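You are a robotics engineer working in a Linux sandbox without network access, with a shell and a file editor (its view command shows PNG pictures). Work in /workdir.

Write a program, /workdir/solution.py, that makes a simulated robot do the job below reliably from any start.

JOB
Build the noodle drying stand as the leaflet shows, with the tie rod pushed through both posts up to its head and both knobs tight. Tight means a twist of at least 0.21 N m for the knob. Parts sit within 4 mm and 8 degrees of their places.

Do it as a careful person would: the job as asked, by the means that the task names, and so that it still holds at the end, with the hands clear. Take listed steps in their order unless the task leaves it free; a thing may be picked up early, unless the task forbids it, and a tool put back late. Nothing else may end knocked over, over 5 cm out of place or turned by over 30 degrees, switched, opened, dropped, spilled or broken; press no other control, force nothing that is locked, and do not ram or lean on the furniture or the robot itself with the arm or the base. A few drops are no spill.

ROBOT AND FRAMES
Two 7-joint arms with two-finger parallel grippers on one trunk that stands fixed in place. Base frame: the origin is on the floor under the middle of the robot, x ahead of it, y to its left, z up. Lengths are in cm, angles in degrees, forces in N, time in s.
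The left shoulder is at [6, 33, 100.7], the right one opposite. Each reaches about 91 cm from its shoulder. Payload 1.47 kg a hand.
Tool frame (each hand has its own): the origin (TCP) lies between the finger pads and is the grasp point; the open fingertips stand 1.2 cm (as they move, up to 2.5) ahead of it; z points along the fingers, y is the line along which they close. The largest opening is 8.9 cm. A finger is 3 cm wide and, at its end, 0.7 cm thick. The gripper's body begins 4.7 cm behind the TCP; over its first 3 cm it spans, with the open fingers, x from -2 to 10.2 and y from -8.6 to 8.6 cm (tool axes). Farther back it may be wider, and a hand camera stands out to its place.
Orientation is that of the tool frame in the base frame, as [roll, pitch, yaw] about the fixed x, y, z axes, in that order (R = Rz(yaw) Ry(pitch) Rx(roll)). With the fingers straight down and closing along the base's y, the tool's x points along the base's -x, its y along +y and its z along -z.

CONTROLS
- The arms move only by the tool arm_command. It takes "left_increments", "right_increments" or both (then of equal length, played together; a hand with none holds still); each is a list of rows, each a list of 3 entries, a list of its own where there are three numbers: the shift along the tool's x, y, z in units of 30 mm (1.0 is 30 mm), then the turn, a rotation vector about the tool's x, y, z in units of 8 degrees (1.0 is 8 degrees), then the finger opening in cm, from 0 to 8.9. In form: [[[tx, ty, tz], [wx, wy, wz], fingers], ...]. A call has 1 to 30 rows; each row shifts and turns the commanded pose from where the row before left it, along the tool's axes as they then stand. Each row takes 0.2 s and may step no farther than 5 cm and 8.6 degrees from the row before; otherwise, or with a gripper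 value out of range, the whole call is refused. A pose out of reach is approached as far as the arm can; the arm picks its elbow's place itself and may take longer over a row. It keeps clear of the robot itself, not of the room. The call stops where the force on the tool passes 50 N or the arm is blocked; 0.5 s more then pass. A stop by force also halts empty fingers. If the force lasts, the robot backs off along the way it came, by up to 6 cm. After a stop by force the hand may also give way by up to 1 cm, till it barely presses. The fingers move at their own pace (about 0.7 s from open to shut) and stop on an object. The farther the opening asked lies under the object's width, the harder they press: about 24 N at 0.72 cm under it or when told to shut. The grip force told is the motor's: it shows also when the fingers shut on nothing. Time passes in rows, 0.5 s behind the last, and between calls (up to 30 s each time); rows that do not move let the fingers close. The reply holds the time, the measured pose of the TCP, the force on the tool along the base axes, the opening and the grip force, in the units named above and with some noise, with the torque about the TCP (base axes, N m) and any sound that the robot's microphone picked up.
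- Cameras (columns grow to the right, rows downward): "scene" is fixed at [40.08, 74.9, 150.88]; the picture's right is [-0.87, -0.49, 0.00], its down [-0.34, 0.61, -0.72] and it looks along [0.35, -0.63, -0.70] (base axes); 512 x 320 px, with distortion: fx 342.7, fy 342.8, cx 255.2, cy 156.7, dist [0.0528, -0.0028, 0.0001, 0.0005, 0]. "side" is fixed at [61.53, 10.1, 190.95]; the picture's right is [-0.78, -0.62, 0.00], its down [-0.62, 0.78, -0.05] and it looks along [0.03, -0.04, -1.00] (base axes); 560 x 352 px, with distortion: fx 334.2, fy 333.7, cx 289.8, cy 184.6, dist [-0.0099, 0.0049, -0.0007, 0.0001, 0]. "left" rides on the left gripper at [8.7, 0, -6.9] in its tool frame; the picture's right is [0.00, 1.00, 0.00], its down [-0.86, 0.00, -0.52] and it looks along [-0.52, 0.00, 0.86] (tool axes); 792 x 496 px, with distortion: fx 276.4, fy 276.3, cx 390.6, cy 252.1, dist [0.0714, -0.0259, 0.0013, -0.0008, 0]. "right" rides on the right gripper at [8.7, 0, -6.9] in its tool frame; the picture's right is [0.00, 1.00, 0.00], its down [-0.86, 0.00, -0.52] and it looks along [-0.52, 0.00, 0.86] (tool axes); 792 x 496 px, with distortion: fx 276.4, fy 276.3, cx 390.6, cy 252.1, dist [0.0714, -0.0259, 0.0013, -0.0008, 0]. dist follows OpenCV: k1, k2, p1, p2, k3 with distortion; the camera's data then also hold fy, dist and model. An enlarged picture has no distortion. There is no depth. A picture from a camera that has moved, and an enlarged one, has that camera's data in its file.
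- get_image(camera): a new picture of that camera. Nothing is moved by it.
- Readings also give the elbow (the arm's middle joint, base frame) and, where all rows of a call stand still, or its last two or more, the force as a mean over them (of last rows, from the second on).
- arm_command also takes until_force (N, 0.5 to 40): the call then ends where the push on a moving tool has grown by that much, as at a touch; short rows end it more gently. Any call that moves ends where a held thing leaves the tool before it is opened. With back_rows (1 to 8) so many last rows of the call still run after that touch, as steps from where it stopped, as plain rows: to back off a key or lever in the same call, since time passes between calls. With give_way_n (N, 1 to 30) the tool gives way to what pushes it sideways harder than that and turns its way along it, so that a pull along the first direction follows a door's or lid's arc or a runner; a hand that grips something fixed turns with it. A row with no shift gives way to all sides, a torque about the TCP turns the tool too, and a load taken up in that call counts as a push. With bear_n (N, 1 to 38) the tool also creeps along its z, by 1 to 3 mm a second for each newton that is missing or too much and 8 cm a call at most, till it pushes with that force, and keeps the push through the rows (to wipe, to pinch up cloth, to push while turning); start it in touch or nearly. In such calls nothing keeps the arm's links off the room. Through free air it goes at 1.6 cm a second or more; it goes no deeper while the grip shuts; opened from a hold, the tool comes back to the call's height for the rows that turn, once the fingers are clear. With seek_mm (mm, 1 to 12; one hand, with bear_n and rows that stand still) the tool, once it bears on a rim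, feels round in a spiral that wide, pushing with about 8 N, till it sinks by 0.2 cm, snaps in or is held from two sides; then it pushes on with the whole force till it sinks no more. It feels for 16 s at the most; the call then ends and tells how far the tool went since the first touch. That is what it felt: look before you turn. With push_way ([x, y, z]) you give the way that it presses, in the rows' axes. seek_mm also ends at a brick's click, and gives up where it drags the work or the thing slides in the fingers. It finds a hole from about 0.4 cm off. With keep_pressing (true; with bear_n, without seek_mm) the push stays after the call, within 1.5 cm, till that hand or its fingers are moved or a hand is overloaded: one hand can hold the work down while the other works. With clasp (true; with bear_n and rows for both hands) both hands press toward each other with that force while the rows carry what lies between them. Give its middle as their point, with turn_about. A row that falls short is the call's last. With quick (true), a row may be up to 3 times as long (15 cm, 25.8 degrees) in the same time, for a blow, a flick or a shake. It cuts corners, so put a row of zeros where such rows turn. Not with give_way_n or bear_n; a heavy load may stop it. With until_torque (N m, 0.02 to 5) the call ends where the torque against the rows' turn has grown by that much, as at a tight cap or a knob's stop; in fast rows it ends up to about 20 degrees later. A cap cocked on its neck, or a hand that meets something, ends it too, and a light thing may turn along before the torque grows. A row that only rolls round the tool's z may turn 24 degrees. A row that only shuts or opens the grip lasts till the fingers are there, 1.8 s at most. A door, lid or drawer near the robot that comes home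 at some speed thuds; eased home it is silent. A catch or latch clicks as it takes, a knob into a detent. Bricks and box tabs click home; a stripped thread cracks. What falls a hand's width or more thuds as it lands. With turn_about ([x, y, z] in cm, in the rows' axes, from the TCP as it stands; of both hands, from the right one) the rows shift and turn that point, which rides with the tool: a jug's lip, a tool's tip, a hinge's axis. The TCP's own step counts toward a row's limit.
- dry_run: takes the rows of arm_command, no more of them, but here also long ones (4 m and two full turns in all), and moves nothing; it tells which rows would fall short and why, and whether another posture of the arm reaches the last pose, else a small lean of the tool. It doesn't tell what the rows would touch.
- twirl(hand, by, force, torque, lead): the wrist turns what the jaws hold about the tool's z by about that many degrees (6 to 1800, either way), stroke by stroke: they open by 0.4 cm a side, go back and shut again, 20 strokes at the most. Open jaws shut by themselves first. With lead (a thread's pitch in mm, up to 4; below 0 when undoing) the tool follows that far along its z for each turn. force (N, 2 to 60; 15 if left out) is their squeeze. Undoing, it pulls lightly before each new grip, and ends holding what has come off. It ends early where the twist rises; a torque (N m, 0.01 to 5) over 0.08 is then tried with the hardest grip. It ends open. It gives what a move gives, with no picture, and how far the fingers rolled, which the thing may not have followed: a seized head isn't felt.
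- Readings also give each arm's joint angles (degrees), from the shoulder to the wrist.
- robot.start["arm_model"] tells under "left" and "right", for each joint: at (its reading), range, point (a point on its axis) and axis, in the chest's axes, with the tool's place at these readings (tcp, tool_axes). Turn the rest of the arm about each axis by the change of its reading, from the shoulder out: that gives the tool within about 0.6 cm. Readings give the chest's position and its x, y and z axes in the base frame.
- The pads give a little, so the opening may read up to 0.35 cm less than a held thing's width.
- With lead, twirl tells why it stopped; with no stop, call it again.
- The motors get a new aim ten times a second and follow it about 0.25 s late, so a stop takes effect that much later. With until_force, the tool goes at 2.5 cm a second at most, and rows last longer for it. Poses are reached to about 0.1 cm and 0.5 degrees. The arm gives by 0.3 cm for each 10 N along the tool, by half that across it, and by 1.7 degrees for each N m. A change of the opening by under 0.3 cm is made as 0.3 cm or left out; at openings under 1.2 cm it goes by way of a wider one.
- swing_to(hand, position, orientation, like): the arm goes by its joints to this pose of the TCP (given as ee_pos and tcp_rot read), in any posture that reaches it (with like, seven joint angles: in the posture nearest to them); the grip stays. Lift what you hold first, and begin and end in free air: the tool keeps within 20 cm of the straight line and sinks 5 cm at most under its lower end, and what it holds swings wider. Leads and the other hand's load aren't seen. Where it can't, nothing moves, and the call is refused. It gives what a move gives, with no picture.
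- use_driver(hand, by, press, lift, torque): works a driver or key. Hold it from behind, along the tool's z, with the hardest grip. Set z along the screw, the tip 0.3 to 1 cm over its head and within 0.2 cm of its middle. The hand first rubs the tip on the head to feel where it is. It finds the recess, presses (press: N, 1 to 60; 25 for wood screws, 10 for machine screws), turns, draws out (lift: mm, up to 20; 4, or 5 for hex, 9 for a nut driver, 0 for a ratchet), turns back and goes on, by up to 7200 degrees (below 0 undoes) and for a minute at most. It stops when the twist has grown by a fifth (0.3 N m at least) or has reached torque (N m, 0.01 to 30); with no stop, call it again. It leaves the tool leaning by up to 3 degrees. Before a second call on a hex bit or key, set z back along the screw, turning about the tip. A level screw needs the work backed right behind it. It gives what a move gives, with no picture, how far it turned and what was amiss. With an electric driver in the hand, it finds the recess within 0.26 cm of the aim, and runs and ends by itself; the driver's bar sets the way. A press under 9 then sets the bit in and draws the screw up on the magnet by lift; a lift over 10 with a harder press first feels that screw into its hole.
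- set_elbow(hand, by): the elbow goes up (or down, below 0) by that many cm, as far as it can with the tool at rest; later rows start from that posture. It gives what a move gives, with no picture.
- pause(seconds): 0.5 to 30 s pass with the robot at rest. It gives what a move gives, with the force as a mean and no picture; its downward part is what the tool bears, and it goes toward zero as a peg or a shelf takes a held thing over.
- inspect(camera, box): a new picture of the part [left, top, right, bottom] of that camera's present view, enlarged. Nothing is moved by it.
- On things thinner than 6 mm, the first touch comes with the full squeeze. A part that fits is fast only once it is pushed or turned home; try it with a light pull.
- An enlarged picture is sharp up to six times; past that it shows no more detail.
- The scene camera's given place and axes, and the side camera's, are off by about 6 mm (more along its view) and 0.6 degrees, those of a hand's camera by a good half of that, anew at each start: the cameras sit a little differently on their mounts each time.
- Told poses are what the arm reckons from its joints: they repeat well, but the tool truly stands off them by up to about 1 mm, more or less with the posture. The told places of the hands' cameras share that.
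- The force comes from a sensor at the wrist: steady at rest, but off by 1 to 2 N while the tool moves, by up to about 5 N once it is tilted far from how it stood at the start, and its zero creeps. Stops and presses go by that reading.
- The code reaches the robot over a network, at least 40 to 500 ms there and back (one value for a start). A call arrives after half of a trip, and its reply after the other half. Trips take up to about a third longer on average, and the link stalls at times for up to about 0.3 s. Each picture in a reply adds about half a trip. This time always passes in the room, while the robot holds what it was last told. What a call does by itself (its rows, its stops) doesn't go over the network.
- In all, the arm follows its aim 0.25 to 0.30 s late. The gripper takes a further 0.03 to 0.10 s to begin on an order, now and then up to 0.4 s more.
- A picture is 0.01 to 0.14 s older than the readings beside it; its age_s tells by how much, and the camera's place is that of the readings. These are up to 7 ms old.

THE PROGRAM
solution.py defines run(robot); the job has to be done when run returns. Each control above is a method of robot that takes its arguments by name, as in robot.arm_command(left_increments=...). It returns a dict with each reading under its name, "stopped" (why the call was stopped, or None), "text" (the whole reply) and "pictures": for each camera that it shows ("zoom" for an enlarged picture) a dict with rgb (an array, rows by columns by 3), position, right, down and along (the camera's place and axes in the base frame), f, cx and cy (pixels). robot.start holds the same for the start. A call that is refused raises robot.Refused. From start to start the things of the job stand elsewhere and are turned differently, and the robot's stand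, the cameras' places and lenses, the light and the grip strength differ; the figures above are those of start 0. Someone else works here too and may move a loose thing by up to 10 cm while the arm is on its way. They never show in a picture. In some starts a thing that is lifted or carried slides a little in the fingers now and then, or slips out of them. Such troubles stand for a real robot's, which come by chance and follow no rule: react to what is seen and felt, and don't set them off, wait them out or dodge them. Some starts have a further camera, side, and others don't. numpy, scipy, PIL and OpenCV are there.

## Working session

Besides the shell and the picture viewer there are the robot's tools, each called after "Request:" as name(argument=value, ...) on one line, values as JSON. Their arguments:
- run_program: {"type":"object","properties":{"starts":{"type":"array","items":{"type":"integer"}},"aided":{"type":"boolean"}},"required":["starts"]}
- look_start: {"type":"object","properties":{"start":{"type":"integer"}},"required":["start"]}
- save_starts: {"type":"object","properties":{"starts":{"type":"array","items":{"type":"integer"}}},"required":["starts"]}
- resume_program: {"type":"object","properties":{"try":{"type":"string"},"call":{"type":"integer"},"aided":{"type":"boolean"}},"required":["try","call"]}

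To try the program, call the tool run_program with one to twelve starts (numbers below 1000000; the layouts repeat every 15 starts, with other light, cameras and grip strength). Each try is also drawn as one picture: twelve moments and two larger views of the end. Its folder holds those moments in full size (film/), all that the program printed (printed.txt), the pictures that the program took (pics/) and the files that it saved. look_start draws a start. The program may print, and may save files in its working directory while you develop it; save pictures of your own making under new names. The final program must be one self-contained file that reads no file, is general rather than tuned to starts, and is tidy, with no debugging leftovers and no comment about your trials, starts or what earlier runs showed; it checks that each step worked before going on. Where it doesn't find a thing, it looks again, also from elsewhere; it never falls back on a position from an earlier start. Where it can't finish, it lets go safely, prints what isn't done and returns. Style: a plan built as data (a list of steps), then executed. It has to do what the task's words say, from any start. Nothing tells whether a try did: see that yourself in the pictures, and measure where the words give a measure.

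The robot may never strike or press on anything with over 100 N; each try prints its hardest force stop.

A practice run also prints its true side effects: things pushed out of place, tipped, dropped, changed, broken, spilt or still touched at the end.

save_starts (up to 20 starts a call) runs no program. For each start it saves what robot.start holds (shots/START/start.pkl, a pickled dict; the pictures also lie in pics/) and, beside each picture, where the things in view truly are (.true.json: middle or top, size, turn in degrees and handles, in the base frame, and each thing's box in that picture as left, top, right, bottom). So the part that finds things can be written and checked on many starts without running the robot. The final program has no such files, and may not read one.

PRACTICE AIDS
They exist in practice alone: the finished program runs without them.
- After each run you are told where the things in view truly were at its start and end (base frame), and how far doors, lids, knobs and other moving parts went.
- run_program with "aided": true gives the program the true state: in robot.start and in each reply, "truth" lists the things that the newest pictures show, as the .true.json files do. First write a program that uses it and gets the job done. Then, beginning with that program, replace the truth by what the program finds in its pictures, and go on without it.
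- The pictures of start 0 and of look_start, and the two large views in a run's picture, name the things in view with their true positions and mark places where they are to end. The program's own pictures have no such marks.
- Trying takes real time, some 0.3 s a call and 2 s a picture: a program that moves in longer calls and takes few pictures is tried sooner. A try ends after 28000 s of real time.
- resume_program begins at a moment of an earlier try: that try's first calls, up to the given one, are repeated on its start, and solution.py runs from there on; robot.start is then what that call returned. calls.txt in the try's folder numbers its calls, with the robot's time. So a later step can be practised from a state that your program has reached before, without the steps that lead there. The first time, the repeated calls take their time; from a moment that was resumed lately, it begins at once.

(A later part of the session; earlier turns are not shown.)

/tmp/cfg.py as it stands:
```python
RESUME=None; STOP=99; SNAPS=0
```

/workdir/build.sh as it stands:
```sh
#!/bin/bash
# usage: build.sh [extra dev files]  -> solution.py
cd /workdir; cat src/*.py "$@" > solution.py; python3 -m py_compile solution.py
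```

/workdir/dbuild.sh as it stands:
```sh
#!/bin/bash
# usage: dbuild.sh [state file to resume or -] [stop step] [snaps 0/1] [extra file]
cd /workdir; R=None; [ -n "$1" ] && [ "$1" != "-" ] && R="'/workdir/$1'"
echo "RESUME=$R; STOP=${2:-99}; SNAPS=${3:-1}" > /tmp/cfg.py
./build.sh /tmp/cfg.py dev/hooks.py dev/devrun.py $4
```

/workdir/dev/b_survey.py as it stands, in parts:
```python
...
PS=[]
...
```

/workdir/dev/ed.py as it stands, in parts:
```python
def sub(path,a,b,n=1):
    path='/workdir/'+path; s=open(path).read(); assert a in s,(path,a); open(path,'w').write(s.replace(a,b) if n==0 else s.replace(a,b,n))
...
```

```bash
cd /workdir && cat src/60_steps.py src/65_knobs.py src/90_plan.py
```

```text
# ---------------------------------------------------------------- pan, posts and bars

def wall_grasps(pan):
    """Grasps of the pan by an end wall, the outer one first."""
    grasps = [pan.T @ turn @ pinch([-1.5, end * (PAN_Y - PAN_WALL)], 0, lean, 0.2, 0.6)
              for lean in (40, 45, 50, 30) for turn in turns(Z, 180) for end in ENDS]
    return [(T, 0.25) for T in sorted(grasps, key=lambda T: (T[1, 3] - pan.T[1, 3]) * pan.T[1, 3] < 0)]


def set_pan(job):
    """The pan is taken by one end wall and set between the cleats."""
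    transfer = job.plan("pan", job.rig.hands, 1, wall_grasps, turns(Z, 180), lambda hand: facing(0, 40), 0.6)
    hand, pan = transfer.hand, transfer.part
    job.post_watcher(transfer, [0, -hand.sign * 8, 2], -hand.sign * 150, 70)
    job.pick(transfer)

    def above(height):
        return job.board.T @ transfer.seat @ pose(height * Z)

    job.move(hand, above(3) @ inv(pan.T))
    job.lower(hand, above, 1.4, 4, droop=2)
    job.let_go(transfer, "pan")
    job.confirm(pan, job.look(hand))
    job.withdraw()


def stand_post(job, end):
    """A post is taken near its middle, turned upright and put into its socket."""
    seats = [pose([0, end * SOCKET_Y, -SOCKET_DEPTH]) @ turn for turn in turns(Z, 180)]
    transfer = job.plan("post", job.rig.hands, 1, lambda post: astride(post, (2.7, 5.2, 0.2, 7), (0, 10, -15, 20)),
                        seats, lambda hand: facing(0, 90), 0.55)
    hand, post = transfer.hand, transfer.part
    job.post_watcher(transfer, [0, end * SOCKET_Y, 3], -hand.sign * (100 if end != hand.sign else 130), 35)
    job.pick(transfer)

    def above(height):
        return job.board.T @ transfer.seat @ pose(height * Z)

    job.move(hand, above(SOCKET_DEPTH + 3) @ inv(post.T))
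    job.lower(hand, above, SOCKET_DEPTH + 0.8, 8)
    job.let_go(transfer, ("post", end), -6 * hand.T[:3, 2])
    job.confirm(post, job.look(hand))
    job.withdraw()


def fit_bar(job, end):
    """A notched bar is taken at its middle, lowered over the post's stud, and draws the post upright."""
    def grasps(bar):
        """From its notched side."""
        return [(T, width) for T, width in astride(bar, (0, -2.5, 2.5), (45, 50, 35, 20))
                if T[:3, 2] @ bar.T[:3, 2] < -0.5]

    seats = [pose([0, end * SOCKET_Y, SHOULDER_Z - SOCKET_DEPTH]) @ turn for turn in turns(Z, 180)]
    transfer = job.plan("bar", job.rig.hands, 1, grasps, seats, lambda hand: facing(0, 45), 0.55)
    hand, bar, post = transfer.hand, transfer.part, job.built["post", end]
    job.post_watcher(transfer, transfer.seat[:3, 3], -hand.sign * 135, 0)
    job.pick(transfer)

    def above(height):
        return pose(apply(post.T, (SHOULDER_Z + height) * Z), (job.board.T @ transfer.seat)[:3, :3])

    job.move(hand, shifted(above(5), 4 * hand.sign * Y) @ inv(bar.T))
    job.measure_load(hand, job.look(hand, [end]))
    hand.go(above(5) @ inv(bar.T))
    job.lower(hand, above, 3.8, 5, [end])
    hand.go(shifted(hand.T, (job.board.T @ transfer.seat - hand.T @ bar.T)[:3, 3] * [1, 1, 0]))
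    job.let_go(transfer, ("bar", end))
    job.confirm(bar, job.look(hand, [end]))
    job.withdraw()


# ---------------------------------------------------------------- the tie rod

HOLE_HEIGHT = HOLE_Z - SOCKET_DEPTH


def hole_in(post, face):
    """The middle of the cross hole on the post's left (1) or right (-1) face."""
    return apply(post.T, [0, face * np.sign(post.T[1, 1]) * POST_HALF, HOLE_Z])


def tie_rod_at(job, like, depth, dip=0.0):
    """The tie rod's pose, rolled like the given one, with its tip that deep behind the right post's outer face
    and dipping by that angle."""
    start = hole_in(job.built["post", -1], -1)
    way = unit(hole_in(job.built["post", 1], -1) - start)
    level = pose(start + (depth - TIE_LONG) * way, turn_onto(like[:3, 2], way) @ like[:3, :3])
    return about(start + POST_HALF * way, rot(np.cross(Z, way), dip)) @ level


def depth_of(job, T):
    return (inv(tie_rod_at(job, T, 0)) @ T)[2, 3]


def hold_board(job):
    """The left hand's fingertips press the board down at its far left corner, so that it cannot slide."""
    hand, corner = job.left, apply(job.board.T, [4.8, 13.5, 0])
    T = pinch(corner, -75, 50, 0, corner[2])
    hand.grip(0)
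    job.travel(hand, shifted(T, 2 * Z))
    if not hand.feel(shifted(T, -0.5 * Z), 3):
        raise Trouble("the fingers missed the board")
    hand.play(hand.still(3), bear_n=20, keep_pressing=True, push_way=(-hand.T[2, :3]).tolist())


def push_tie_rod(job, depth, dip):
    """Slides the held tie rod in. The right post leans with the drag and may bind; drawing back frees it."""
    hand = job.right
    like, tool = hand.T @ hand.load.T, inv(hand.load.T)
    for force in (9, 9, 12, 12, 15, 18):
        if not hand.feel(tie_rod_at(job, like, depth, dip) @ tool, force, 0.3):
            return
        reached = depth_of(job, hand.T @ hand.load.T)
        note("bound at", reached)
        hand.go(tie_rod_at(job, like, reached - 0.8, dip) @ tool, step=0.5)
    raise Trouble("the tie rod does not slide in")


def enter_tie_rod(job):
    """The tie rod is pushed half way through the right post, which then holds it."""
    def grasps(tie):
        """Near its point of balance, the fingers leaning toward the tip."""
        return [(T, width) for T, width in astride(tie, [10.5 - TIE_LONG / 2], (50, 45, 35), (0, 20, -20), (1.15, 0.45))
                if T[:3, 2] @ tie.T[:3, 2] > 0]

    seats = [pose([0, -SOCKET_Y - POST_HALF - 20, HOLE_HEIGHT], rot(X, -90)) @ turn for turn in turns(Z, 10)]
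    transfer = job.plan("tie rod", [job.right], 1, grasps, seats, lambda hand: rot(Y, -15) @ facing(90, 50), 0.6)
    hand, tie = transfer.hand, transfer.part
    job.post_watcher(transfer, [0, -SOCKET_Y - 3, HOLE_HEIGHT], 170, 20)
    job.pick(transfer)

    def entered(depth):
        return tie_rod_at(job, job.board.T @ transfer.seat, depth)

    job.move(hand, entered(-3) @ inv(tie.T))
    job.aim(hand, lambda: entered(-0.8), [-1])
    hold_board(job)
    for depth, dip in ((1.5, 0), (4, 1.5), (13, 1.5), (15.7, 0.5)):
        push_tie_rod(job, depth, dip)
    hand.go(entered(15.3) @ inv(tie.T), within=0.15)
    job.let_go(transfer, "tie rod", 4 * Z - 2 * Y)


def thread_tie_rod(job):
    """The tie rod is taken anew between the posts and led through the left post."""
    hand, tie, span = job.right, job.built["tie rod"], 2 * SOCKET_Y
    if job.left.miss(home(job.left)) < 1:
        hold_board(job)
    way, point = tie.T[:3, 2], apply(tie.T, (TIE_LONG - max(7.8, depth_of(job, tie.T) - 18)) * Z)
    T = about(point, rot(way, -58)) @ pinch(point, heading(way), 12, 1.2, point[2] - 1.2)
    transfer = Transfer(hand, tie, inv(tie.T) @ T, None, 2 * TIE_RADIUS, 0.8)
    hand.opening = transfer.opening
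    back = unit(-T[:3, 2] + way * (way @ T[:3, 2]))
    job.travel(hand, shifted(T, 6 * back))
    pivot = job.on_board(0, -SOCKET_Y, HOLE_HEIGHT)[:3, 3]
    droops = nudges(pose(pivot), turns=(9, 0, 3), step=0.25)
    job.measure(tie, job.look(hand), lambda T: doubt([0.1, 0.1, 0.2], 3, pose(apply(inv(T), pivot))), droops)
    note("tie", untwist(inv(tie_rod_at(job, tie.T, 0)) @ tie.T))
    job.close_on(transfer, back)
    like = hand.T @ tie.T

    def entered(depth, dip=0):
        return tie_rod_at(job, like, depth, dip)

    if depth_of(job, like) < span - 1.5:
        hand.go(entered(depth_of(job, like), 1) @ inv(tie.T), step=0.5, turn=2)
        push_tie_rod(job, span - 1.5, 1)
    if depth_of(job, like) < span + 0.5:
        job.aim(hand, lambda: entered(span - 0.9), [1])
    push_tie_rod(job, TIE_LONG - 0.7, 0)
    hand.go(entered(TIE_LONG - 1.0) @ inv(tie.T), within=0.15)
    job.let_go(transfer, "tie rod", 6 * back)
    job.left.go(shifted(job.left.T, 3 * Z))


def seat_tie_rod(job):
    """The last bit is a tight fit: the left hand backs the right post while the right one presses the head home."""
    left, right, post, tie = job.left, job.right, job.built["post", -1], job.built["tie rod"]
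    yaw, opening = heading(job.board.T[:3, 0]), 2 * POST_HALF + 1.4

    def backing(distance):
        return pose(apply(post.T, (HOLE_Z + 3.3) * Z), facing(yaw, 75)) @ pose(-(1.3 + distance) * Z)

    def pressing(gap):
        """The upper edge of the shut fingertips on the head, when that stands off the post by the gap."""
        middle = apply(tie_rod_at(job, tie.T, TIE_LONG - gap), -HEAD_LONG * Z)
        return pose(middle + 0.2 * Z, facing(yaw + 90, 65)) @ pose([-1.5, 0, -fingertip(0)])

    left.opening, right.opening = opening, 0.0
    job.travel(right, pressing(6))
    job.travel(left, backing(9))
    gap = head_gap(job, job.look(left, [-1]))
    left.go(backing(3))
    left.feel(backing(0), 5, 0.5)
    left.grip(0)
    if abs(left.gap - 2 * POST_HALF) > 0.4:
        raise Trouble("the fingers did not close on the post")
    right.go(pressing(gap + 0.8))
    if not right.feel(pressing(-1.2), 6):
        raise Trouble("the fingers missed the tie rod's head")
    right.feel(pressing(-3.5), 36, 0.1)
    right.go(pressing(6), step=1)
    left.grip(opening)
    left.go(backing(9), step=2)
    if head_gap(job, job.look(left, [-1])) > 0.25:
        raise Trouble("the tie rod is not in up to its head")
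    job.withdraw()


def head_gap(job, views):
    """Measures how far the tie rod's head stands off the right post."""
    tie = job.built.pop("tie rod")
    head = Part("tie rod's head", HEAD, tie_rod_at(job, tie.T, TIE_LONG))
    try:
        outward = [pose(-gap * head.T[:3, 2]) for gap in np.arange(0, 4, 0.3)]
        job.measure(head, views, lambda T: doubt([0.1, 0.1, 0.5], 0.5), outward)
        tie.T = tie_rod_at(job, tie.T, depth_of(job, head.T))
    finally:
        job.built["tie rod"] = tie
    note("head gap", TIE_LONG - depth_of(job, tie.T))
    return TIE_LONG - depth_of(job, tie.T)


# ---------------------------------------------------------------- the knobs

STROKE, PITCH, THREAD_LONG, KNOB_OPENING, TIGHT = 110, 0.1, 0.6, 4.1, 0.21


def knob_grasp(T, yaw, lean=20):
    """The tool's pose round a knob at T. It leans, since upright it would be out of the arm's reach."""
    corner = T[:3, 3] - np.interp(lean, [20, 35, 50, 60], [1.4, 0.5, 0, 0.25]) * rot(Z, yaw) @ X
    return pinch(corner, yaw, lean, 2 * KNOB_RADIUS, T[2, 3] + 0.4)


def stroke_yaw(job, end):
    """The tool's yaw at the beginning of a stroke."""
    return heading(job.on_board(0, end * SOCKET_Y, 0)[:3, 3] - job.hand_at(end).arm.shoulder) + STROKE / 2


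def arc(T, axis, degrees, step=8.0):
    """Poses from T on round the vertical line through the point axis."""
    return [about(axis, rot(Z, turn)) @ T for turn in np.linspace(0, degrees, int(abs(degrees) / step) + 2)[1:]]


def watch_knob(job, end):
    hand, top = job.hand_at(end), job.built["bar", end].T @ pose(BAR_HIGH * Z)
    busy = [hand.T, *arc(hand.T, top[:3, 3], -STROKE / 2, 30),
            *arc(knob_grasp(top, stroke_yaw(job, end)), top[:3, 3], -STROKE, 30)]
    job.watch(job.other(hand), top[:3, 3], -end * 120, 20, busy, 28)


def knob_height(job, end, views):
    """Measures how far the knob stands over its bar."""
    knob, top = job.built["knob", end], job.built["bar", end].T @ pose(BAR_HIGH * Z)
    knob.T = shifted(top, 0.3 * Z)
    job.measure(knob, views, lambda T: doubt([0.06, 0.06, 0.4], 0.1), [pose(rise * Z) for rise in (-0.3, 0.3, 1.0)])
    note("knob on bar", untwist(inv(top) @ knob.T))
    return (knob.T - top)[2, 3]


def grip_knob(hand):
    hand.grip(0)
    if abs(hand.gap - 2 * KNOB_RADIUS) > 0.4:
        raise Trouble("the fingers did not close on the knob")


def draw_upright(job, end, turn=0.0):
    """The hand that grips a knob draws its post upright and turns it by that angle."""
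    hand, knob = job.hand_at(end), job.built["knob", end]
    lean = (job.on_board(0, end * SOCKET_Y, 0) - knob.T)[:3, 3] * [1, 1, 0]
    knob.T = shifted(knob.T, lean)
    hand.go(about(knob.T[:3, 3], rot(Z, turn)) @ shifted(hand.command, lean), step=0.3, turn=1, within=0.12)


def stroke(job, end, turn=STROKE, **options):
    """The fingers shut on the knob, turn it clockwise, open and come back; tells whether it resisted."""
    hand, knob = job.hand_at(end), job.built["knob", end]
    start, axis, lowest = hand.command, knob.T[:3, 3], apply(job.built["bar", end].T, BAR_HIGH * Z)[2]
    grip_knob(hand)
    stopped = hand.play(hand.rows(arc(start, axis, -turn), 1, 8.5), until_torque=0.2, **options)
    knob.T = pose([axis[0], axis[1], max(axis[2] - PITCH * turn / 360, lowest)])
    hand.opening = KNOB_OPENING
    back = arc(hand.command, axis, apart(start, hand.command))[:-1] + [knob_grasp(knob.T, stroke_yaw(job, end))]
    if hand.play(hand.still() + hand.rows(back, 1, 8.5)):
        raise Trouble("the open fingers met something beside the knob")
    return bool(stopped)


def wring(job, end):
    """Turns the knob on in small steps, until it is well tight; returns the greatest twist that it bore."""
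    hand, twists = job.hand_at(end), []
    idle = hand.torque[2]
    grip_knob(hand)
    for goal in arc(hand.command, job.built["knob", end].T[:3, 3], -60, 2.5):
        hand.go(goal, turn=1.3)
        twists.append(hand.torque[2])
        if twists[-1] - idle > 1.7 * TIGHT:
            break
    hand.grip(KNOB_OPENING)
    note("twists", np.array(twists) - idle, hand.torque[2] - idle)
    return max(twists) - max(idle, hand.torque[2])


def start_knob(job, end):
    """A knob is set on the post's stud and given its first turn under a light press."""
    hand, bar = job.hand_at(end), job.built["bar", end]

    def grasps(knob):
        """The plainest first; those from the underside only serve to turn a knob over."""
        ways = sorted(itertools.product((20, 35, 50, 60), range(-180, 180, 20)), key=lambda w: w[0] + abs(w[1]) / 2)
        ahead = knob.T[:3, 3] - hand.arm.shoulder if abs(knob.T[2, 2]) > 0.7 else -Z
        return [(T @ knob_grasp(np.eye(4), heading(ahead @ T[:3, :3]) - end * turn, lean), 2 * KNOB_RADIUS)
                for T in KINDS["knob"].twins(knob.T)[:2] for lean, turn in ways]

    seats = [pose([0, end * SOCKET_Y, SHOULDER_Z + BAR_HIGH - SOCKET_DEPTH]) @ turn for turn in turns(Z, 5)]
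    transfer = job.plan("knob", [hand], end, grasps, seats, lambda hand: facing(stroke_yaw(job, end), 20), 0.55)
    knob = transfer.part
    job.pick(transfer)

    def above(height):
        return pose(apply(bar.T, (BAR_HIGH + THREAD_LONG + height) * Z), (job.board.T @ transfer.seat)[:3, :3])

    job.move(hand, above(3.5) @ inv(knob.T))
    watch_knob(job, end)
    job.look(hand, [end])
    job.lower(hand, above, 1.6, 3, [end])
    knob.key = "knob", end
    job.unload(hand)
    for turn in (STROKE / 2, STROKE, STROKE):
        stroke(job, end, turn, bear_n=3, push_way=(-hand.T[2, :3]).tolist())
    hand.go(shifted(hand.T, 3.5 * Z), step=2)


def tighten_knob(job, end):
    """With its post drawn upright, the knob is run down in quick strokes and tightened in a slow one."""
    hand, knob = job.hand_at(end), job.built["knob", end]
    hand.opening = KNOB_OPENING
    job.travel(hand, shifted(knob_grasp(knob.T, stroke_yaw(job, end)), 3.5 * Z))
    watch_knob(job, end)
    knob_height(job, end, job.look(hand, [end]))
    hand.go(knob_grasp(knob.T, stroke_yaw(job, end)), step=1)
    grip_knob(hand)
    draw_upright(job, end)
    if not any(stroke(job, end) for _ in range(24)):
        raise Trouble("the knob turns without getting tight")
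    if wring(job, end) < 1.2 * TIGHT:
        raise Trouble("the knob cannot be made tight")
    hand.go(shifted(hand.T, 3.5 * Z), step=2)
    if knob_height(job, end, job.look(hand, [end])) > 0.25:
        raise Trouble("the knob is stuck above its bar")
    job.withdraw()


def bar_error(job, end):
    return untwist(inv(job.on_board(0, end * SOCKET_Y, 0)) @ job.built["bar", end].T)


def true_up(job):
    """The tie rod's friction can hold the posts leaning; both hands set them upright and the bars square."""
    def grasp(end):
        return knob_grasp(job.built["knob", end].T, stroke_yaw(job, end) - STROKE / 2)

    for end in ENDS:
        job.hand_at(end).opening = KNOB_OPENING
        job.travel(job.hand_at(end), shifted(grasp(end), 3.5 * Z))
    for tolerance in (0.1, 0.15, 0.2, 0.3):
        job.look(job.left, ENDS)
        errors = [bar_error(job, end) for end in ENDS]
        if all(np.hypot(*error[:2]) < tolerance and abs(error[5]) < 10 * tolerance for error in errors):
            return job.withdraw()
        for end in ENDS:
            job.hand_at(end).go(grasp(end), step=1)
            grip_knob(job.hand_at(end))
        for end, error in zip(ENDS, errors):
            draw_upright(job, end, np.clip(-error[5], -3, 3))
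        for hand in job.rig.hands:
            hand.grip(KNOB_OPENING)
        for hand in job.rig.hands:
            hand.go(shifted(hand.T, 3.5 * Z), step=2)
    raise Trouble("the posts do not stay upright")


# ---------------------------------------------------------------- the drying rods

def lay_rod(job, notch):
    """A drying rod is taken at its middle and laid into the notches that far ahead of the posts."""
    height = SHOULDER_Z - SOCKET_DEPTH + NOTCH_FLOOR + ROD_RADIUS
    seats = [pose([notch, 0, height], rot(X, way)) @ turn for way in (90, -90) for turn in turns(Z, 5)]
    transfer = job.plan("rod", job.rig.hands, -1,
                        lambda rod: astride(rod, (0, -2, 2), (50, 45, 35, 20), (0, 20, -20)), seats,
                        lambda hand: rot(Y, -np.clip(8 + 2.5 * notch, 0, 30)) @ facing(-90 * hand.sign, 50), 0.35)
    hand, rod = transfer.hand, transfer.part
    job.post_watcher(transfer, [0, -hand.sign * 9, height], 180, 52, 28)
    job.pick(transfer)

    def above(lift):
        """The rod's pose over the notches as they truly stand, in the middle of the board."""
        seat, bars = job.board.T @ transfer.seat, [job.built["bar", end].T for end in ENDS]
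        a, b = (apply(T, [notch * np.sign(T[0, 0]), 0, NOTCH_FLOOR + ROD_RADIUS + lift]) for T in bars)
        way = unit(b - a) * np.sign((b - a) @ seat[:3, 2])
        return pose(a + way * (way @ (seat[:3, 3] - a)), turn_onto(seat[:3, 2], way) @ seat[:3, :3])

    job.look(job.other(hand), ENDS)
    job.move(hand, above(4) @ inv(rod.T))
    job.lower(hand, above, 1.8, 2, [-hand.sign])
    job.let_go(transfer, ("rod", notch), -5 * unit(hand.T[:3, 2] * [1, 0, 1]))
    job.confirm(rod, job.look(hand))


def inspect_stand(job):
    """A last look from above: every rod has to lie in its notches, and both posts have to stand upright."""
    steps, views = set(job.done), job.take_another_look()
    for end in ENDS:
        job.measure_upright(end, views)
        if np.hypot(*bar_error(job, end)[:2]) > 0.35:
            job.done.discard("upright")
    if steps - job.done:
        raise Trouble("something has moved since it was placed")


# ---------------------------------------------------------------- the plan

ATTEMPTS = 5

# Each step: what it is for, the key under which it counts as done, and the function with its arguments.
PLAN = [("look over the table", "survey", Job.survey),
        ("flour pan", "pan", set_pan),
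        ("left post", ("post", 1), stand_post, 1),
        ("right post", ("post", -1), stand_post, -1),
        ("tie rod through the right post", "tie rod", enter_tie_rod),
        ("tie rod through the left post", "threaded", thread_tie_rod),
        ("tie rod up to its head", "tied", seat_tie_rod),
        ("left bar", ("bar", 1), fit_bar, 1),
        ("right bar", ("bar", -1), fit_bar, -1),
        ("left knob on its stud", ("knob", 1), start_knob, 1),
        ("left knob tight", ("tight", 1), tighten_knob, 1),
        ("right knob on its stud", ("knob", -1), start_knob, -1),
        ("right knob tight", ("tight", -1), tighten_knob, -1),
        ("posts upright", "upright", true_up),
        # In this order the rods keep the stand in balance, and the fingers have room beside each.
        *[(f"drying rod at {notch:+} cm", ("rod", notch), lay_rod, notch)
          for notch in (-3.6, 9.6, -6.6, 6.6, -9.6, 3.6)],
        ("last look, hands clear", "clear", inspect_stand)]


def run(robot):
    carry_out(Job(robot))


def carry_out(job):
    failures, troubled = collections.Counter(), False
    while pending := [step for step in PLAN if step[1] not in job.done]:
        name, key, action, *arguments = pending[0]
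        try:
            if troubled:
                job.clear_away()
                if "survey" in job.done:
                    job.take_another_look()
                troubled = False
                continue
            note("step", job, name)
            action(job, *arguments)
            job.done.add(key)
        except Trouble as trouble:
            print(f"{name}: {trouble}")
            note("trouble", trouble)
            failures[key] += 1
            job.setbacks += 1
            troubled = True
            if failures[key] == ATTEMPTS:
                with contextlib.suppress(Trouble):
                    job.clear_away()
                print("Not done:", ", ".join(step[0] for step in pending))
                return
    print("The stand is built.")
```

```bash
cd /workdir && cat dev/hooks.py dev/devrun.py dev/twin.py dev/t_stray.py; cat /tmp/t4.py 2>/dev/null; cat dev/ed.py dev/lg.sh dev/sec.sh
```

```text
# ================================================================ development hooks
import pickle, os, time, traceback
from PIL import Image
np.set_printoptions(precision=2, suppress=True, linewidth=200)
NCALL=[0]; NOW=[0]; TRUTH=[None]; VERBOSE=[1]
LOG=open('log.txt','w',buffering=1)
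def log(*a): print(*a,file=LOG)
_call=Rig.call
def _c(self,name,**a):
    r=_call(self,name,**a); NCALL[0]+=1
    if 't' in r: NOW[0]=r['t']
    if r.get('truth'): TRUTH[0]=r['truth']
    if name not in ('get_image','inspect','dry_run'):
        side=a.get('hand') or ('left' if 'left_increments' in a else 'right' if 'right_increments' in a else None)
        extra=[l for l in r['text'].split('\n') if not l.startswith(('t:','left_','right_','chest')) and 'joints allow' not in l]
        for h in self.hands:
            if side in (None,h.side) and (VERBOSE[0] or extra):
                log(f'  #{NCALL[0]} {NOW[0]:.0f}s {name[:5]} {h.side[0]}',h.T[:3,3],'f',h.force,'tq',h.torque,'gap',h.gap,'q',h.joints.round().astype(int),len(a.get(h.side+'_increments',[])) or '',{k:v for k,v in a.items() if 'incre' not in k and k not in('hand','position','orientation','like')} or '',[e[:400] for e in extra] or '')
    return r
Rig.call=_c
_vi=View.__init__
def _v(self,picture,mount,tools,gaps):
    _vi(self,picture,mount,tools,gaps); self.pic=dict(picture); self.gaps=gaps
    self.side=min(tools,key=lambda s:np.linalg.norm(apply(tools[s],EYE)-self.told[:3,3])) if tools else None
View.__init__=_v
def draw(view,parts,scene,scale=2,reach=2):
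    im=cv2.resize(view.rgb.astype(np.uint8),None,fx=scale,fy=scale,interpolation=cv2.INTER_CUBIC)
    for p in parts:
        e=Edges(view,p,scene,reach)
        if not len(e.P): continue
        uv=view.project(apply(p.pose_in(view),e.P)); h=e.hits()
        for (u,v),ok in zip(uv,h):
            cv2.circle(im,(int(((u+.5)*scale-.5)*16),int(((v+.5)*scale-.5)*16)),14,(0,255,0) if ok else (255,0,255),-1,cv2.LINE_AA,4)
    return im
def snap(name,view,parts,scene):
    Image.fromarray(draw(view,parts,scene)).save(f'dbg_{NCALL[0]:03d}_{name}.jpg',quality=88)

class Stop(Exception): pass
STEPS=[0]
def note(*things):
    if things and isinstance(things[0],str) and things[0]=='step':
        job,name=things[1:]
        save_state(job)
        log('=====',name,'from call',NCALL[0],'t %.0f'%NOW[0]); 
        STEPS[0]+=1
        if STEPS[0]>STOP: raise Stop()
        return
    if things and isinstance(things[0],str) and things[0]=='trouble':
        tb=traceback.extract_tb(things[1].__traceback__)
        log('!!!!! trouble at call',NCALL[0],things[1],'|',' < '.join(f'{f.name}:{f.lineno}' for f in tb[::-1][:6])); print('   at call',NCALL[0]); return
    txt=[]; part=views=scene=None
    for t in things:
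        if isinstance(t,Part): part=t; txt.append(t.name)
        elif isinstance(t,list) and t and isinstance(t[0],View): views=t
        elif isinstance(t,list) and t and isinstance(t[0],Part): scene=t
        elif isinstance(t,float): txt.append('%.2f'%t)
        else: txt.append(str(t))
    if part is not None and TRUTH[0] and views:
        T=part.pose_in(views[-1]); mid={'post':[0,0,11.2],'tie rod':[0,0,13.6],"tie rod's head":[0,0,13.6],'bar':[0,0,1],'knob':[0,0,1.1],'pan':[0,0,1.1],'board':[0,0,-1.1]}.get(part.name,[0,0,0])
        c=apply(T,mid); tt=min(TRUTH[0],key=lambda t:np.linalg.norm(np.array(t['centre'])-c))
        txt.append(f"| est-true {c-tt['centre']} {tt['name']} yaw {tt['yaw']} tilt {tt['tilt']}")
    log('*',*txt)
    if views and part is not None:
        fn=f'dbg_{NCALL[0]:03d}_'+part.name.replace(" ","").replace("'","")
        if SNAPS>=0: pickle.dump(dict(views=[dict(pic=v.pic,side=v.side,mount=vars(v.mount),tools=v.tools,gaps=v.gaps,T=v.T) for v in views],scene=[(p.name,p.T,p.hand.side if p.hand else None) for p in scene+([] if part in scene else [part])],part=scene.index(part) if part in scene else len(scene),truth=TRUTH[0]),open(fn+'.pkl','wb'))
        if SNAPS>0: Image.fromarray(np.vstack([draw(v,[part]+scene[:1],scene) for v in views[-2:]])).save(fn+'.jpg',quality=85)
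def save_state(job):
    if job.board is None: return
    parts=job.scene; idx={id(p):k for k,p in enumerate(parts)}
    st=dict(table=job.table,parts=[(p.name,p.T,p.hand.side if p.hand else None,p.key,p.seat) for p in parts],built={k:idx[id(p)] for k,p in job.built.items()},loose=[idx[id(p)] for p in job.loose],done=set(job.done),
            hands={h.side:(h.mount.T,h.mount.margin,h.opening,h.mount.cast) for h in job.rig.hands},ncall=NCALL[0],arm_model=job.rig.robot.start['arm_model'],chest=job.rig.robot.start['chest position'])
    pickle.dump(st,open(f'state_{NCALL[0]:03d}.pkl','wb'))
def load_state(robot,path):
    st=pickle.load(open(path,'rb')); robot.start.setdefault('arm_model',st['arm_model']); robot.start.setdefault('chest position',st['chest'])
    job=Job(robot); H={h.side:h for h in job.rig.hands}; parts=[]
    for n,T,h,key,seat in st['parts']:
        p=Part(n,KINDS[n].shape,T); parts.append(p); p.key=key; p.seat=seat; p.askew=False
        if h: p.hand=H[h]; H[h].load=p; p.gap=H[h].gap
    job.table=st['table']; job.board=parts[0]; job.built={k:parts[i] for k,i in st['built'].items()}; job.loose=[parts[i] for i in st['loose']]; job.done=set(st['done'])
    for s,(T,m,o,c) in st['hands'].items(): H[s].mount.cast=c; H[s].mount.T=T; H[s].mount.margin=m; H[s].opening=o
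    NCALL[0]=st['ncall']
    return job
def run(robot):
    job=Job(robot) if not RESUME else load_state(robot,RESUME)
    try: carry_out(job)
    except Stop: pass
    except Exception:
        print(traceback.format_exc()[-900:]); log(traceback.format_exc())
    print('end at call',NCALL[0],'t %.0f'%NOW[0],'cpu %.0f'%time.process_time())
"""Kinematic dry run: planning only, with true poses plus noise."""
import sys,glob,pickle,json,os
for f in sorted(glob.glob('/workdir/src/*.py')): exec(compile(open(f).read(),f,'exec'))
np.set_printoptions(precision=1, suppress=True, linewidth=170)
src=open('/workdir/dev/off.py').read(); exec(src[src.index('def lying'):src.index('def flat_spread')])
OUT=[]
def note(*t):
    if t and isinstance(t[0],str) and t[0]=='step': OUT.append('== '+t[2])
    if t and isinstance(t[0],str) and t[0]=='trouble':
        import traceback
        OUT.append('!! '+str(t[1])+' '+' < '.join(f'{f.name}:{f.lineno}' for f in traceback.extract_tb(t[1].__traceback__)[::-1][:5]))
class Robot:
    class Refused(Exception): pass
    def __init__(s,n): s.start=pickle.load(open(f'/workdir/shots/{n%15}/start.pkl','rb'))
def _play(self,rows,**o):
    T=self.command
    for shift,spin,_ in rows: T=T@twist(np.r_[np.multiply(shift,3),np.multiply(spin,8)]); self.trail.append(T)
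    self.T=self.command=T
    self.gap=self.opening if self.opening>0 else (0 if sys._getframe(2).f_code.co_name in('hold_board','thread_tie_rod') and self.side=='left' or self.gap==0 else getattr(self,'next_width',0))
    if self.opening==0 and self.side=='left' and any(f.name=='hold_board' for f in __import__('traceback').extract_stack()): self.gap=0
    if self.opening==0 and any(f.name=='seat_tie_rod' for f in __import__('traceback').extract_stack()): self.gap=2.19 if self.side=='left' else 0
    if 'until_torque' in o: return 'stop'
def _swing(self,goal,nxt):
    q,ok=self.arm.posture(goal,nxt)
    if not ok: OUT.append(f'   uneasy {self.side} {nxt[:3,3]} {q}')
    self.T=self.command=goal
Hand.play=_play; Hand.swing=_swing; Rig.look=lambda s,h:None
_co=Job.close_on
def _close(self,t,out):
    t.hand.next_width=t.width; _co(self,t,out); t.hand.next_width=2*KNOB_RADIUS
    T=t.hand.T; OUT.append(f'   pick {t.hand.side} {t.part.name} at {T[:3,3]} z{T[:3,2]} y{T[:3,1]} play {(t.opening-t.width)/2:.2f}')
Job.close_on=_close
_lg=Job.let_go
def _let(self,t,key,*a):
    T=t.hand.T; q,ok=t.hand.arm.posture(T,T); OUT.append(f'   drop {t.hand.side} at {T[:3,3]} z{T[:3,2]} x{T[:3,0]} {"" if ok else "UNEASY"}'); _lg(self,t,key,*a)
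Job.let_go=_let
_feel=Hand.feel
def _f(self,goal,force,step=0.25):
    who=sys._getframe(1).f_code.co_name
    if who=='lower': goal=shifted(goal,0.5*Z)
    if who=='set_down': goal=shifted(goal,0.6*Z)
    if who=='seat_tie_rod' and self.side=='right': goal=shifted(self.T,0.3*Y)
    _feel(self,goal,force,step); return who in('hold_board','seat_tie_rod')
Hand.feel=_f
Workplace.measure=lambda *a,**k:None
Workplace.follow_stand=lambda *a,**k:None
Workplace.take_stock=lambda *a,**k:None
def head_gap(job,views): return 0.0
def spots_seen(*a): return 1
def colour_map(views,*a):
    m=np.ones(((AREA[1]-AREA[0])/CELL).round().astype(int),np.float32)
    for p in JOB[0].scene:
        for c in ((apply(p.T,p.shape.points)[:,:2]-AREA[0])/CELL).astype(int): cv2.circle(m,(int(c[1]),int(c[0])),6 if p.name in('rod','pan','board') else 2,0,-1)
        if p.name in('pan','board'): cv2.fillConvexPoly(m,cv2.convexHull(((apply(p.T,p.shape.points)[:,:2]-AREA[0])/CELL).astype(np.int32)[:,::-1].copy()),0)
    return m,None
JOB=[None]
def wring(job,end): return 1
def knob_height(job,end,views):
    job.built['knob',end].T=job.built['bar',end].T@pose(BAR_HIGH*Z); return 0
NAMES={'base board':'board','flour pan':'pan','notched bar':'bar','drying rod':'rod'}
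def make(n,seed):
    rng=np.random.default_rng(seed); job=Job(Robot(n)); S=truth_scene(n)
    for p in S:
        p.name=NAMES.get(p.name,p.name); p.T=shifted(p.T,rng.normal(0,0.06,3)*[1,1,0.5]); p.home=p.T; p.askew=False
    job.board=[p for p in S if p.name=='board'][0]; job.loose=[p for p in S if p.name!='board']; job.done.add('survey')
    for h in job.rig.hands: h.T=h.command=home(h)
    return job
def play(job,verbose=False,tag=''):
    import io
    JOB[0]=job; OUT.clear(); t=time.time()
    with contextlib.redirect_stdout(io.StringIO()): carry_out(job)
    bad=[]
    for i,l in enumerate(OUT):
        if l.startswith('=='): step=l
        if l.startswith('!!') or 'uneasy' in l.lower() or 'play 0.20' in l: bad.append(step+' '+l)
    print(tag,'done' if 'clear' in job.done else 'FAILED','%.0fs'%(time.time()-t))
    print('\n'.join(OUT) if verbose else '\n'.join(dict.fromkeys(bad)),flush=True)
if __name__=='__main__':
    for n in eval(sys.argv[1]): play(make(n,n),len(sys.argv)>2,n)
"""Planning of recoveries in the twin."""
import sys; args=sys.argv[1:]; sys.argv=['x']; __name__='m'
exec(open('/workdir/dev/twin.py').read())
FULL=list(PLAN)
def case(n,name,lie,yaw,xy,upto,lift=0):
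    job=make(n,n); kind=KINDS[name]
    stepi=[i for i,s in enumerate(FULL) if s[0].startswith(upto)][0]
    # build what comes before directly
    def put(nm,key,T,pick=-1):
        ps=sorted([p for p in job.loose if p.name==nm],key=lambda p:p.T[1,3]); p=ps[pick]; job.loose.remove(p); p.T=job.board.T@T; p.key=key; p.seat=T; job.built[key]=p
    for s in FULL[1:stepi]:
        k=s[1]; job.done.add(k)
        if k=='pan': put('pan',k,np.eye(4))
        elif k=='tie rod': put('tie rod',k,pose([0,-SOCKET_Y-POST_HALF,HOLE_HEIGHT],rot(X,-90)))
        elif k[0]=='post': put('post',k,pose([0,k[1]*SOCKET_Y,-SOCKET_DEPTH]))
        elif k[0]=='bar': put('bar',k,pose([0,k[1]*SOCKET_Y,SHOULDER_Z-SOCKET_DEPTH]))
        elif k[0]=='knob': put('knob',k,pose([0,k[1]*SOCKET_Y,SHOULDER_Z+BAR_HIGH-SOCKET_DEPTH]),-1 if k[1]>0 else 0)
        elif k[0]=='rod': put('rod',k,pose([k[1],0,SHOULDER_Z-SOCKET_DEPTH+NOTCH_FLOOR+ROD_RADIUS],rot(X,90)),0)
    ps=[p for p in job.loose if p.name==name]
    for p in ps[1:]: job.loose.remove(p)
    p=ps[0]; p.T=pose([*xy,74],rot(Z,yaw))@kind.rests(lift)[lie]; p.askew=True
    PLAN[:]=FULL[:stepi+1]; t=time.time(); play(job,False,'') if 0 else None
    import io; JOB[0]=job; OUT.clear()
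    with contextlib.redirect_stdout(io.StringIO()): carry_out(job)
    print(f'--- {name} lie {lie} yaw {yaw} at {xy} for {upto}:','OK' if FULL[stepi][1] in job.done else 'FAILED','%.0fs'%(time.time()-t)); print('\n'.join(dict.fromkeys(l[:170] for l in OUT if not l.startswith('=='))),flush=True)
ATTEMPTS=1
for a in args: eval(f'case({a})')
import sys; sys.argv=['x']
exec(open('/workdir/dev/t_stray.py').read())
def why(self, hand, T, margin, gap=None, ignore=(), floor=None, other_at=None, room=2.5):
    if not hand.arm.reaches(T): return 'reach'
    movers = [(gripper(round(gap or max(hand.gap, hand.opening), 1)), T), (CAMERA, T)]
    if hand.load and hand.load not in ignore: movers.append((hand.load.shape, T @ hand.load.T))
    for k,(shape, here) in enumerate(movers):
        P = apply(here, shape.points)
        if P[:, 2].min() < self.table + (margin if floor is None else floor): return f'floor{k} {P[:,2].min()-self.table:.2f}'
        for p in self.stand+self.loose:
            if p not in ignore and touch(shape,here,p.shape,p.T,margin): return f'{k} {p.name}'
    return 'ok'
_m=Workplace.move
def mv(self,hand,goal):
    try: _m(self,hand,goal)
    except Trouble:
        print('move fails',hand.T[:3,3],goal,why(self,hand,goal,0.3),why(self,hand,shifted(goal,10*Z),1),file=sys.stderr); raise
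Workplace.move=mv
case(0,'post',0,5,(85,-22),'right post')
_p=Job.plan
def pl(self,name,hands,side,grasps,seats,prefer,play):
    p=[q for q in self.loose if q.name==name][0]; h=hands[0]
    for T,w in grasps(p):
        r=why(self,h,T,0.1,gap=w+2*play,ignore=[p])
        if not r.startswith('floor') or float(r.split()[1])>-0.3: print(r,T[:3,2],T[:3,0],why(self,h,shifted(T,4*Z),0.6,gap=w+2*play,ignore=[p]),file=sys.stderr)
    raise Trouble('x')
Job.plan=pl
case(0,'knob',2,0,(57,5),'left knob on')
def sub(path,a,b,n=1):
    path='/workdir/'+path; s=open(path).read(); assert a in s,(path,a); open(path,'w').write(s.replace(a,b) if n==0 else s.replace(a,b,n))
def cut(path,a,b,new):
    s=open('/workdir/'+path).read(); i=s.index(a); j=s.index(b,i) if b else len(s); open('/workdir/'+path,'w').write(s[:i]+new+s[j:])
M='src/20_models.py'; V='src/30_vision.py'; F='src/35_search.py'; A='src/40_motion.py'; J='src/50_job.py'; H='src/55_handling.py'; S='src/60_steps.py'; K='src/65_knobs.py'; P='src/90_plan.py'
#!/bin/bash
# compact log of a run
sed -e 's/ q \[[^]]*\]//' -e "s/'push_way[^]]*\]//" -e 's/  */ /g' /workdir/runs/$1*/log.txt | cut -c1-${2:-220}
#!/bin/bash
# sec.sh RUN fromcall tocall [width]: log between two calls, without the stock lines
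sed -e 's/ q \[[^]]*\]//' -e "s/'push_way[^]]*\]//" -e 's/  */ /g' /workdir/runs/$1/log.txt | awk -v a=$2 -v b=$3 '/^ #/{n=substr($1,2)+0} n>=a && n<=b' | grep -v '^\* stock\|^\* loose\| swing ' | sed -e 's/arm_c //' -e 's/the force on the tool changed by as much.*/F/' -e 's/measure //' -e 's/\[ /[/g' -e 's/ \]/]/g' | cut -c1-${4:-190}
```

```bash
cd /workdir && cat dev/b_survey.py; (time python3 dev/twin.py "[0,4]") 2>&1 | tail -20
```

```text
"""Offline survey on the pictures of earlier runs."""
import sys; sys.path.insert(0,'/workdir/dev')
exec(open('/workdir/dev/off.py').read())
KIT = {"pan": 1, "knob": 2, "bar": 2, "post": 2, "rod": 6, "tie rod": 1}
NAMES={'base board':'board','flour pan':'pan','notched bar':'bar','drying rod':'rod'}
def wide_views(run):
    st=pickle.load(open(sorted(glob.glob(run+'/state_*.pkl'))[0],'rb')); V=[]
    for side in ('left','right'):
        m=Mount(); m.T,m.margin,_,m.cast=st['hands'][side]
        for f in sorted(glob.glob(f'{run}/pics/0*_{side}.png'))[1:]:
            c=json.load(open(f[:-4]+'.json'))
            if int(os.path.basename(f)[:3])<st['ncall'] and c['position'][2]>115: V.append(loadv(f,side,m))
    return V,st
PS=[]
def note(*a):
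    if a[0]=='patch': PS.append(a[1])
if __name__=='__main__':
  for run in sys.argv[1:]:
    V,st=wide_views(run); n=int(run.split('start')[1]); tr=truth_scene(n); t0=time.time()
    scene=[Part('board',BOARD,st['parts'][0][1])]; rep=[]; cand=[]
    _id=identify
    def ident(*a):
        r=_id(*a); cand.append(r); return r
    identify=ident
    for name,k in KIT.items():
        cand.clear(); PS.clear(); fs=find(KINDS[name],V,st['table'],scene,k); scene+=fs
        for (s,p),ps in zip(cand,PS):
            c=(p.T@KINDS[name].spine)[:3,3]
            d=min(np.linalg.norm((c-(q.T@KINDS[name].spine)[:3,3])) if name not in('post','tie rod') else np.linalg.norm((apply(p.T,(11.2 if name=='post' else 13.6)*Z)-apply(q.T,(11.2 if name=='post' else 13.6)*Z))) for q in tr if NAMES.get(q.name,q.name)==name)
            rep.append(f"{name[:4]}{'+' if p in fs else '-'}{s*100:.0f}/{ps*100:.0f}{'a' if p.askew else ''}"+(f"({d:.1f})" if d>0.4 else ''))
        if len(fs)<k: rep.append('MISSING '+name)
    identify=_id
    print(run[-8:],len(V),'%.0fs'%(time.time()-t0),' '.join(rep),flush=True)
0 done 54s

4 done 51s
== right post    pick right post at [ 67.4 -17.6  76.9] z[ 0.  0. -1.] y[ 0. -1.  0.] play 0.20

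real	1m47.017s
user	1m44.827s
sys	0m0.241s
```

```bash
cd /workdir && python3 - <<'E'
import sys; sys.path.insert(0,'dev')
from ed import *
sub('dev/b_survey.py',"if a[0]=='patch': PS.append(a[1])","if a[0]=='found': PS.append(a[2])")
E
(python3 dev/b_survey.py runs/033_start{0,4,5,6,7,8} > /tmp/s1.txt 2>&1 & python3 dev/b_survey.py runs/033_start{9,10,11,12,13,14} > /tmp/s2.txt 2>&1; wait); cat /tmp/s1.txt /tmp/s2.txt
```

```text
3_start0 4 23s pan+100/95 knob+79/89 knob+84/86 bar+88/89 bar+86/89 bar-42/44(63.7) post+94/92 post+87/91 post-32/50(52.2) post-45/50a(59.2) rod+86/93 rod+89/91 rod+88/91 rod+84/90 rod+94/90 rod+91/89 tie +74/84 tie -52/72(62.0)
3_start4 4 25s pan+89/95 knob+77/86 knob+77/82 bar+86/90 bar+84/90 bar-33/43(68.6) bar-35/43(67.8) post+86/95 post+85/94 post-21/51(49.9) post-35/51(54.4) rod+88/93 rod+88/91 rod+96/91 rod+87/90 rod+85/90 rod+85/89 tie +84/86 tie -53/84(43.6)
3_start5 4 21s pan+100/95 knob+80/89 knob+81/86 bar+87/91 bar+87/83 bar-30/44(72.9) bar-50/43(69.4) post+89/94 post+88/91 post-29/50a(45.7) post-27/50(50.4) rod+93/94 rod+91/94 rod+93/93 rod+88/93 rod+88/93 rod+94/91 tie +73/86
3_start6 4 22s pan+95/96 knob+81/81 knob+84/71 bar+84/89 bar+87/87 bar-34/46(67.9) bar-45/45(67.2) post+84/93 post+95/92 post-30/51(50.2) post-26/51(51.5) rod+86/88 rod+86/87 rod+88/86 rod+88/86 rod+94/85 rod+93/85 tie +73/85
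3_start7 4 20s pan+99/96 knob+75/83 knob+81/70 bar+85/92 bar+84/87 bar-50/44(67.7) post+93/95 post+89/92 post-35/52a(52.4) post-33/52a(46.2) rod+85/94 rod+85/91 rod+86/91 rod+89/91 rod+83/90 rod+85/88 tie +70/90
3_start8 4 18s pan+99/96 knob+80/86 knob+81/72 bar+87/93 bar+87/88 bar-47/44(63.3) post+88/92 post+94/91 post-36/51a(45.4) post-33/50(49.2) rod+91/88 rod+88/88 rod+93/88 rod+98/88 rod+94/87 rod+89/87 tie +83/86
3_start9 4 20s pan+100/95 knob+84/87 knob+82/70 bar+86/92 bar+86/87 bar-52/45(68.3) post+92/95 post+91/93 post-41/50a(61.8) post-36/49(45.6) rod+87/87 rod+84/86 rod+89/86 rod+92/85 rod+93/84 rod+97/84 tie +83/88 tie -51/56(56.5)
_start10 4 24s pan+99/94 knob+79/89 knob+80/88 bar+88/89 bar+86/89 bar-43/43(65.0) post+86/93 post+89/90 post-27/51(47.0) post-35/51(55.0) rod+83/93 rod+80/92 rod+86/92 rod+86/92 rod+86/91 rod+98/91 tie +75/89 tie -52/65(50.8)
_start11 4 24s pan+100/96 knob+77/77 knob+75/66 bar+85/91 bar+85/87 bar-39/43(68.2) post+87/94 post+88/92 post-35/52(53.2) post-34/52(42.5) rod+83/89 rod+87/88 rod+83/87 rod+97/87 rod+91/87 rod+84/85a tie +85/86 tie -51/77(43.6)
_start12 4 19s pan+100/96 knob+82/81 knob+80/80 bar+87/87 bar+87/87 bar-46/44(68.8) post+87/94 post+96/91 post-33/53a(63.3) post-37/52a(60.3) rod+90/92 rod+84/90 rod+84/90 rod+85/89 rod+88/88 rod+84/88 tie +83/86 tie -52/71(58.4)
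_start13 4 27s pan+82/95 knob+76/77 knob+79/68 bar+85/91 bar+87/87 bar-32/45(69.4) bar-45/44(65.8) post+75/95 post+83/93 post-35/49(43.4) post-31/49(49.4) rod+95/89 rod+94/89 rod+90/89 rod+87/88 rod+93/88 rod+90/88 tie +71/82
_start14 4 25s pan+99/96 knob+79/89 knob+82/69 bar+86/90 bar+87/86 bar-34/45(70.9) bar-40/43(68.4) post+85/94 post+93/93 post-33/49a(45.4) post-19/49(52.7) rod+87/88 rod+88/88 rod+85/87 rod+86/86 rod+86/86 rod+94/86 tie +85/86 tie -54/78(45.1)
```

```bash
cd /workdir && ./dbuild.sh - 99 0 && wc solution.py && df -h /workdir | tail -1
```

```text
 1966 12047 97740 solution.py
/dev/vda        252G  6.3G   75G   8% /
```

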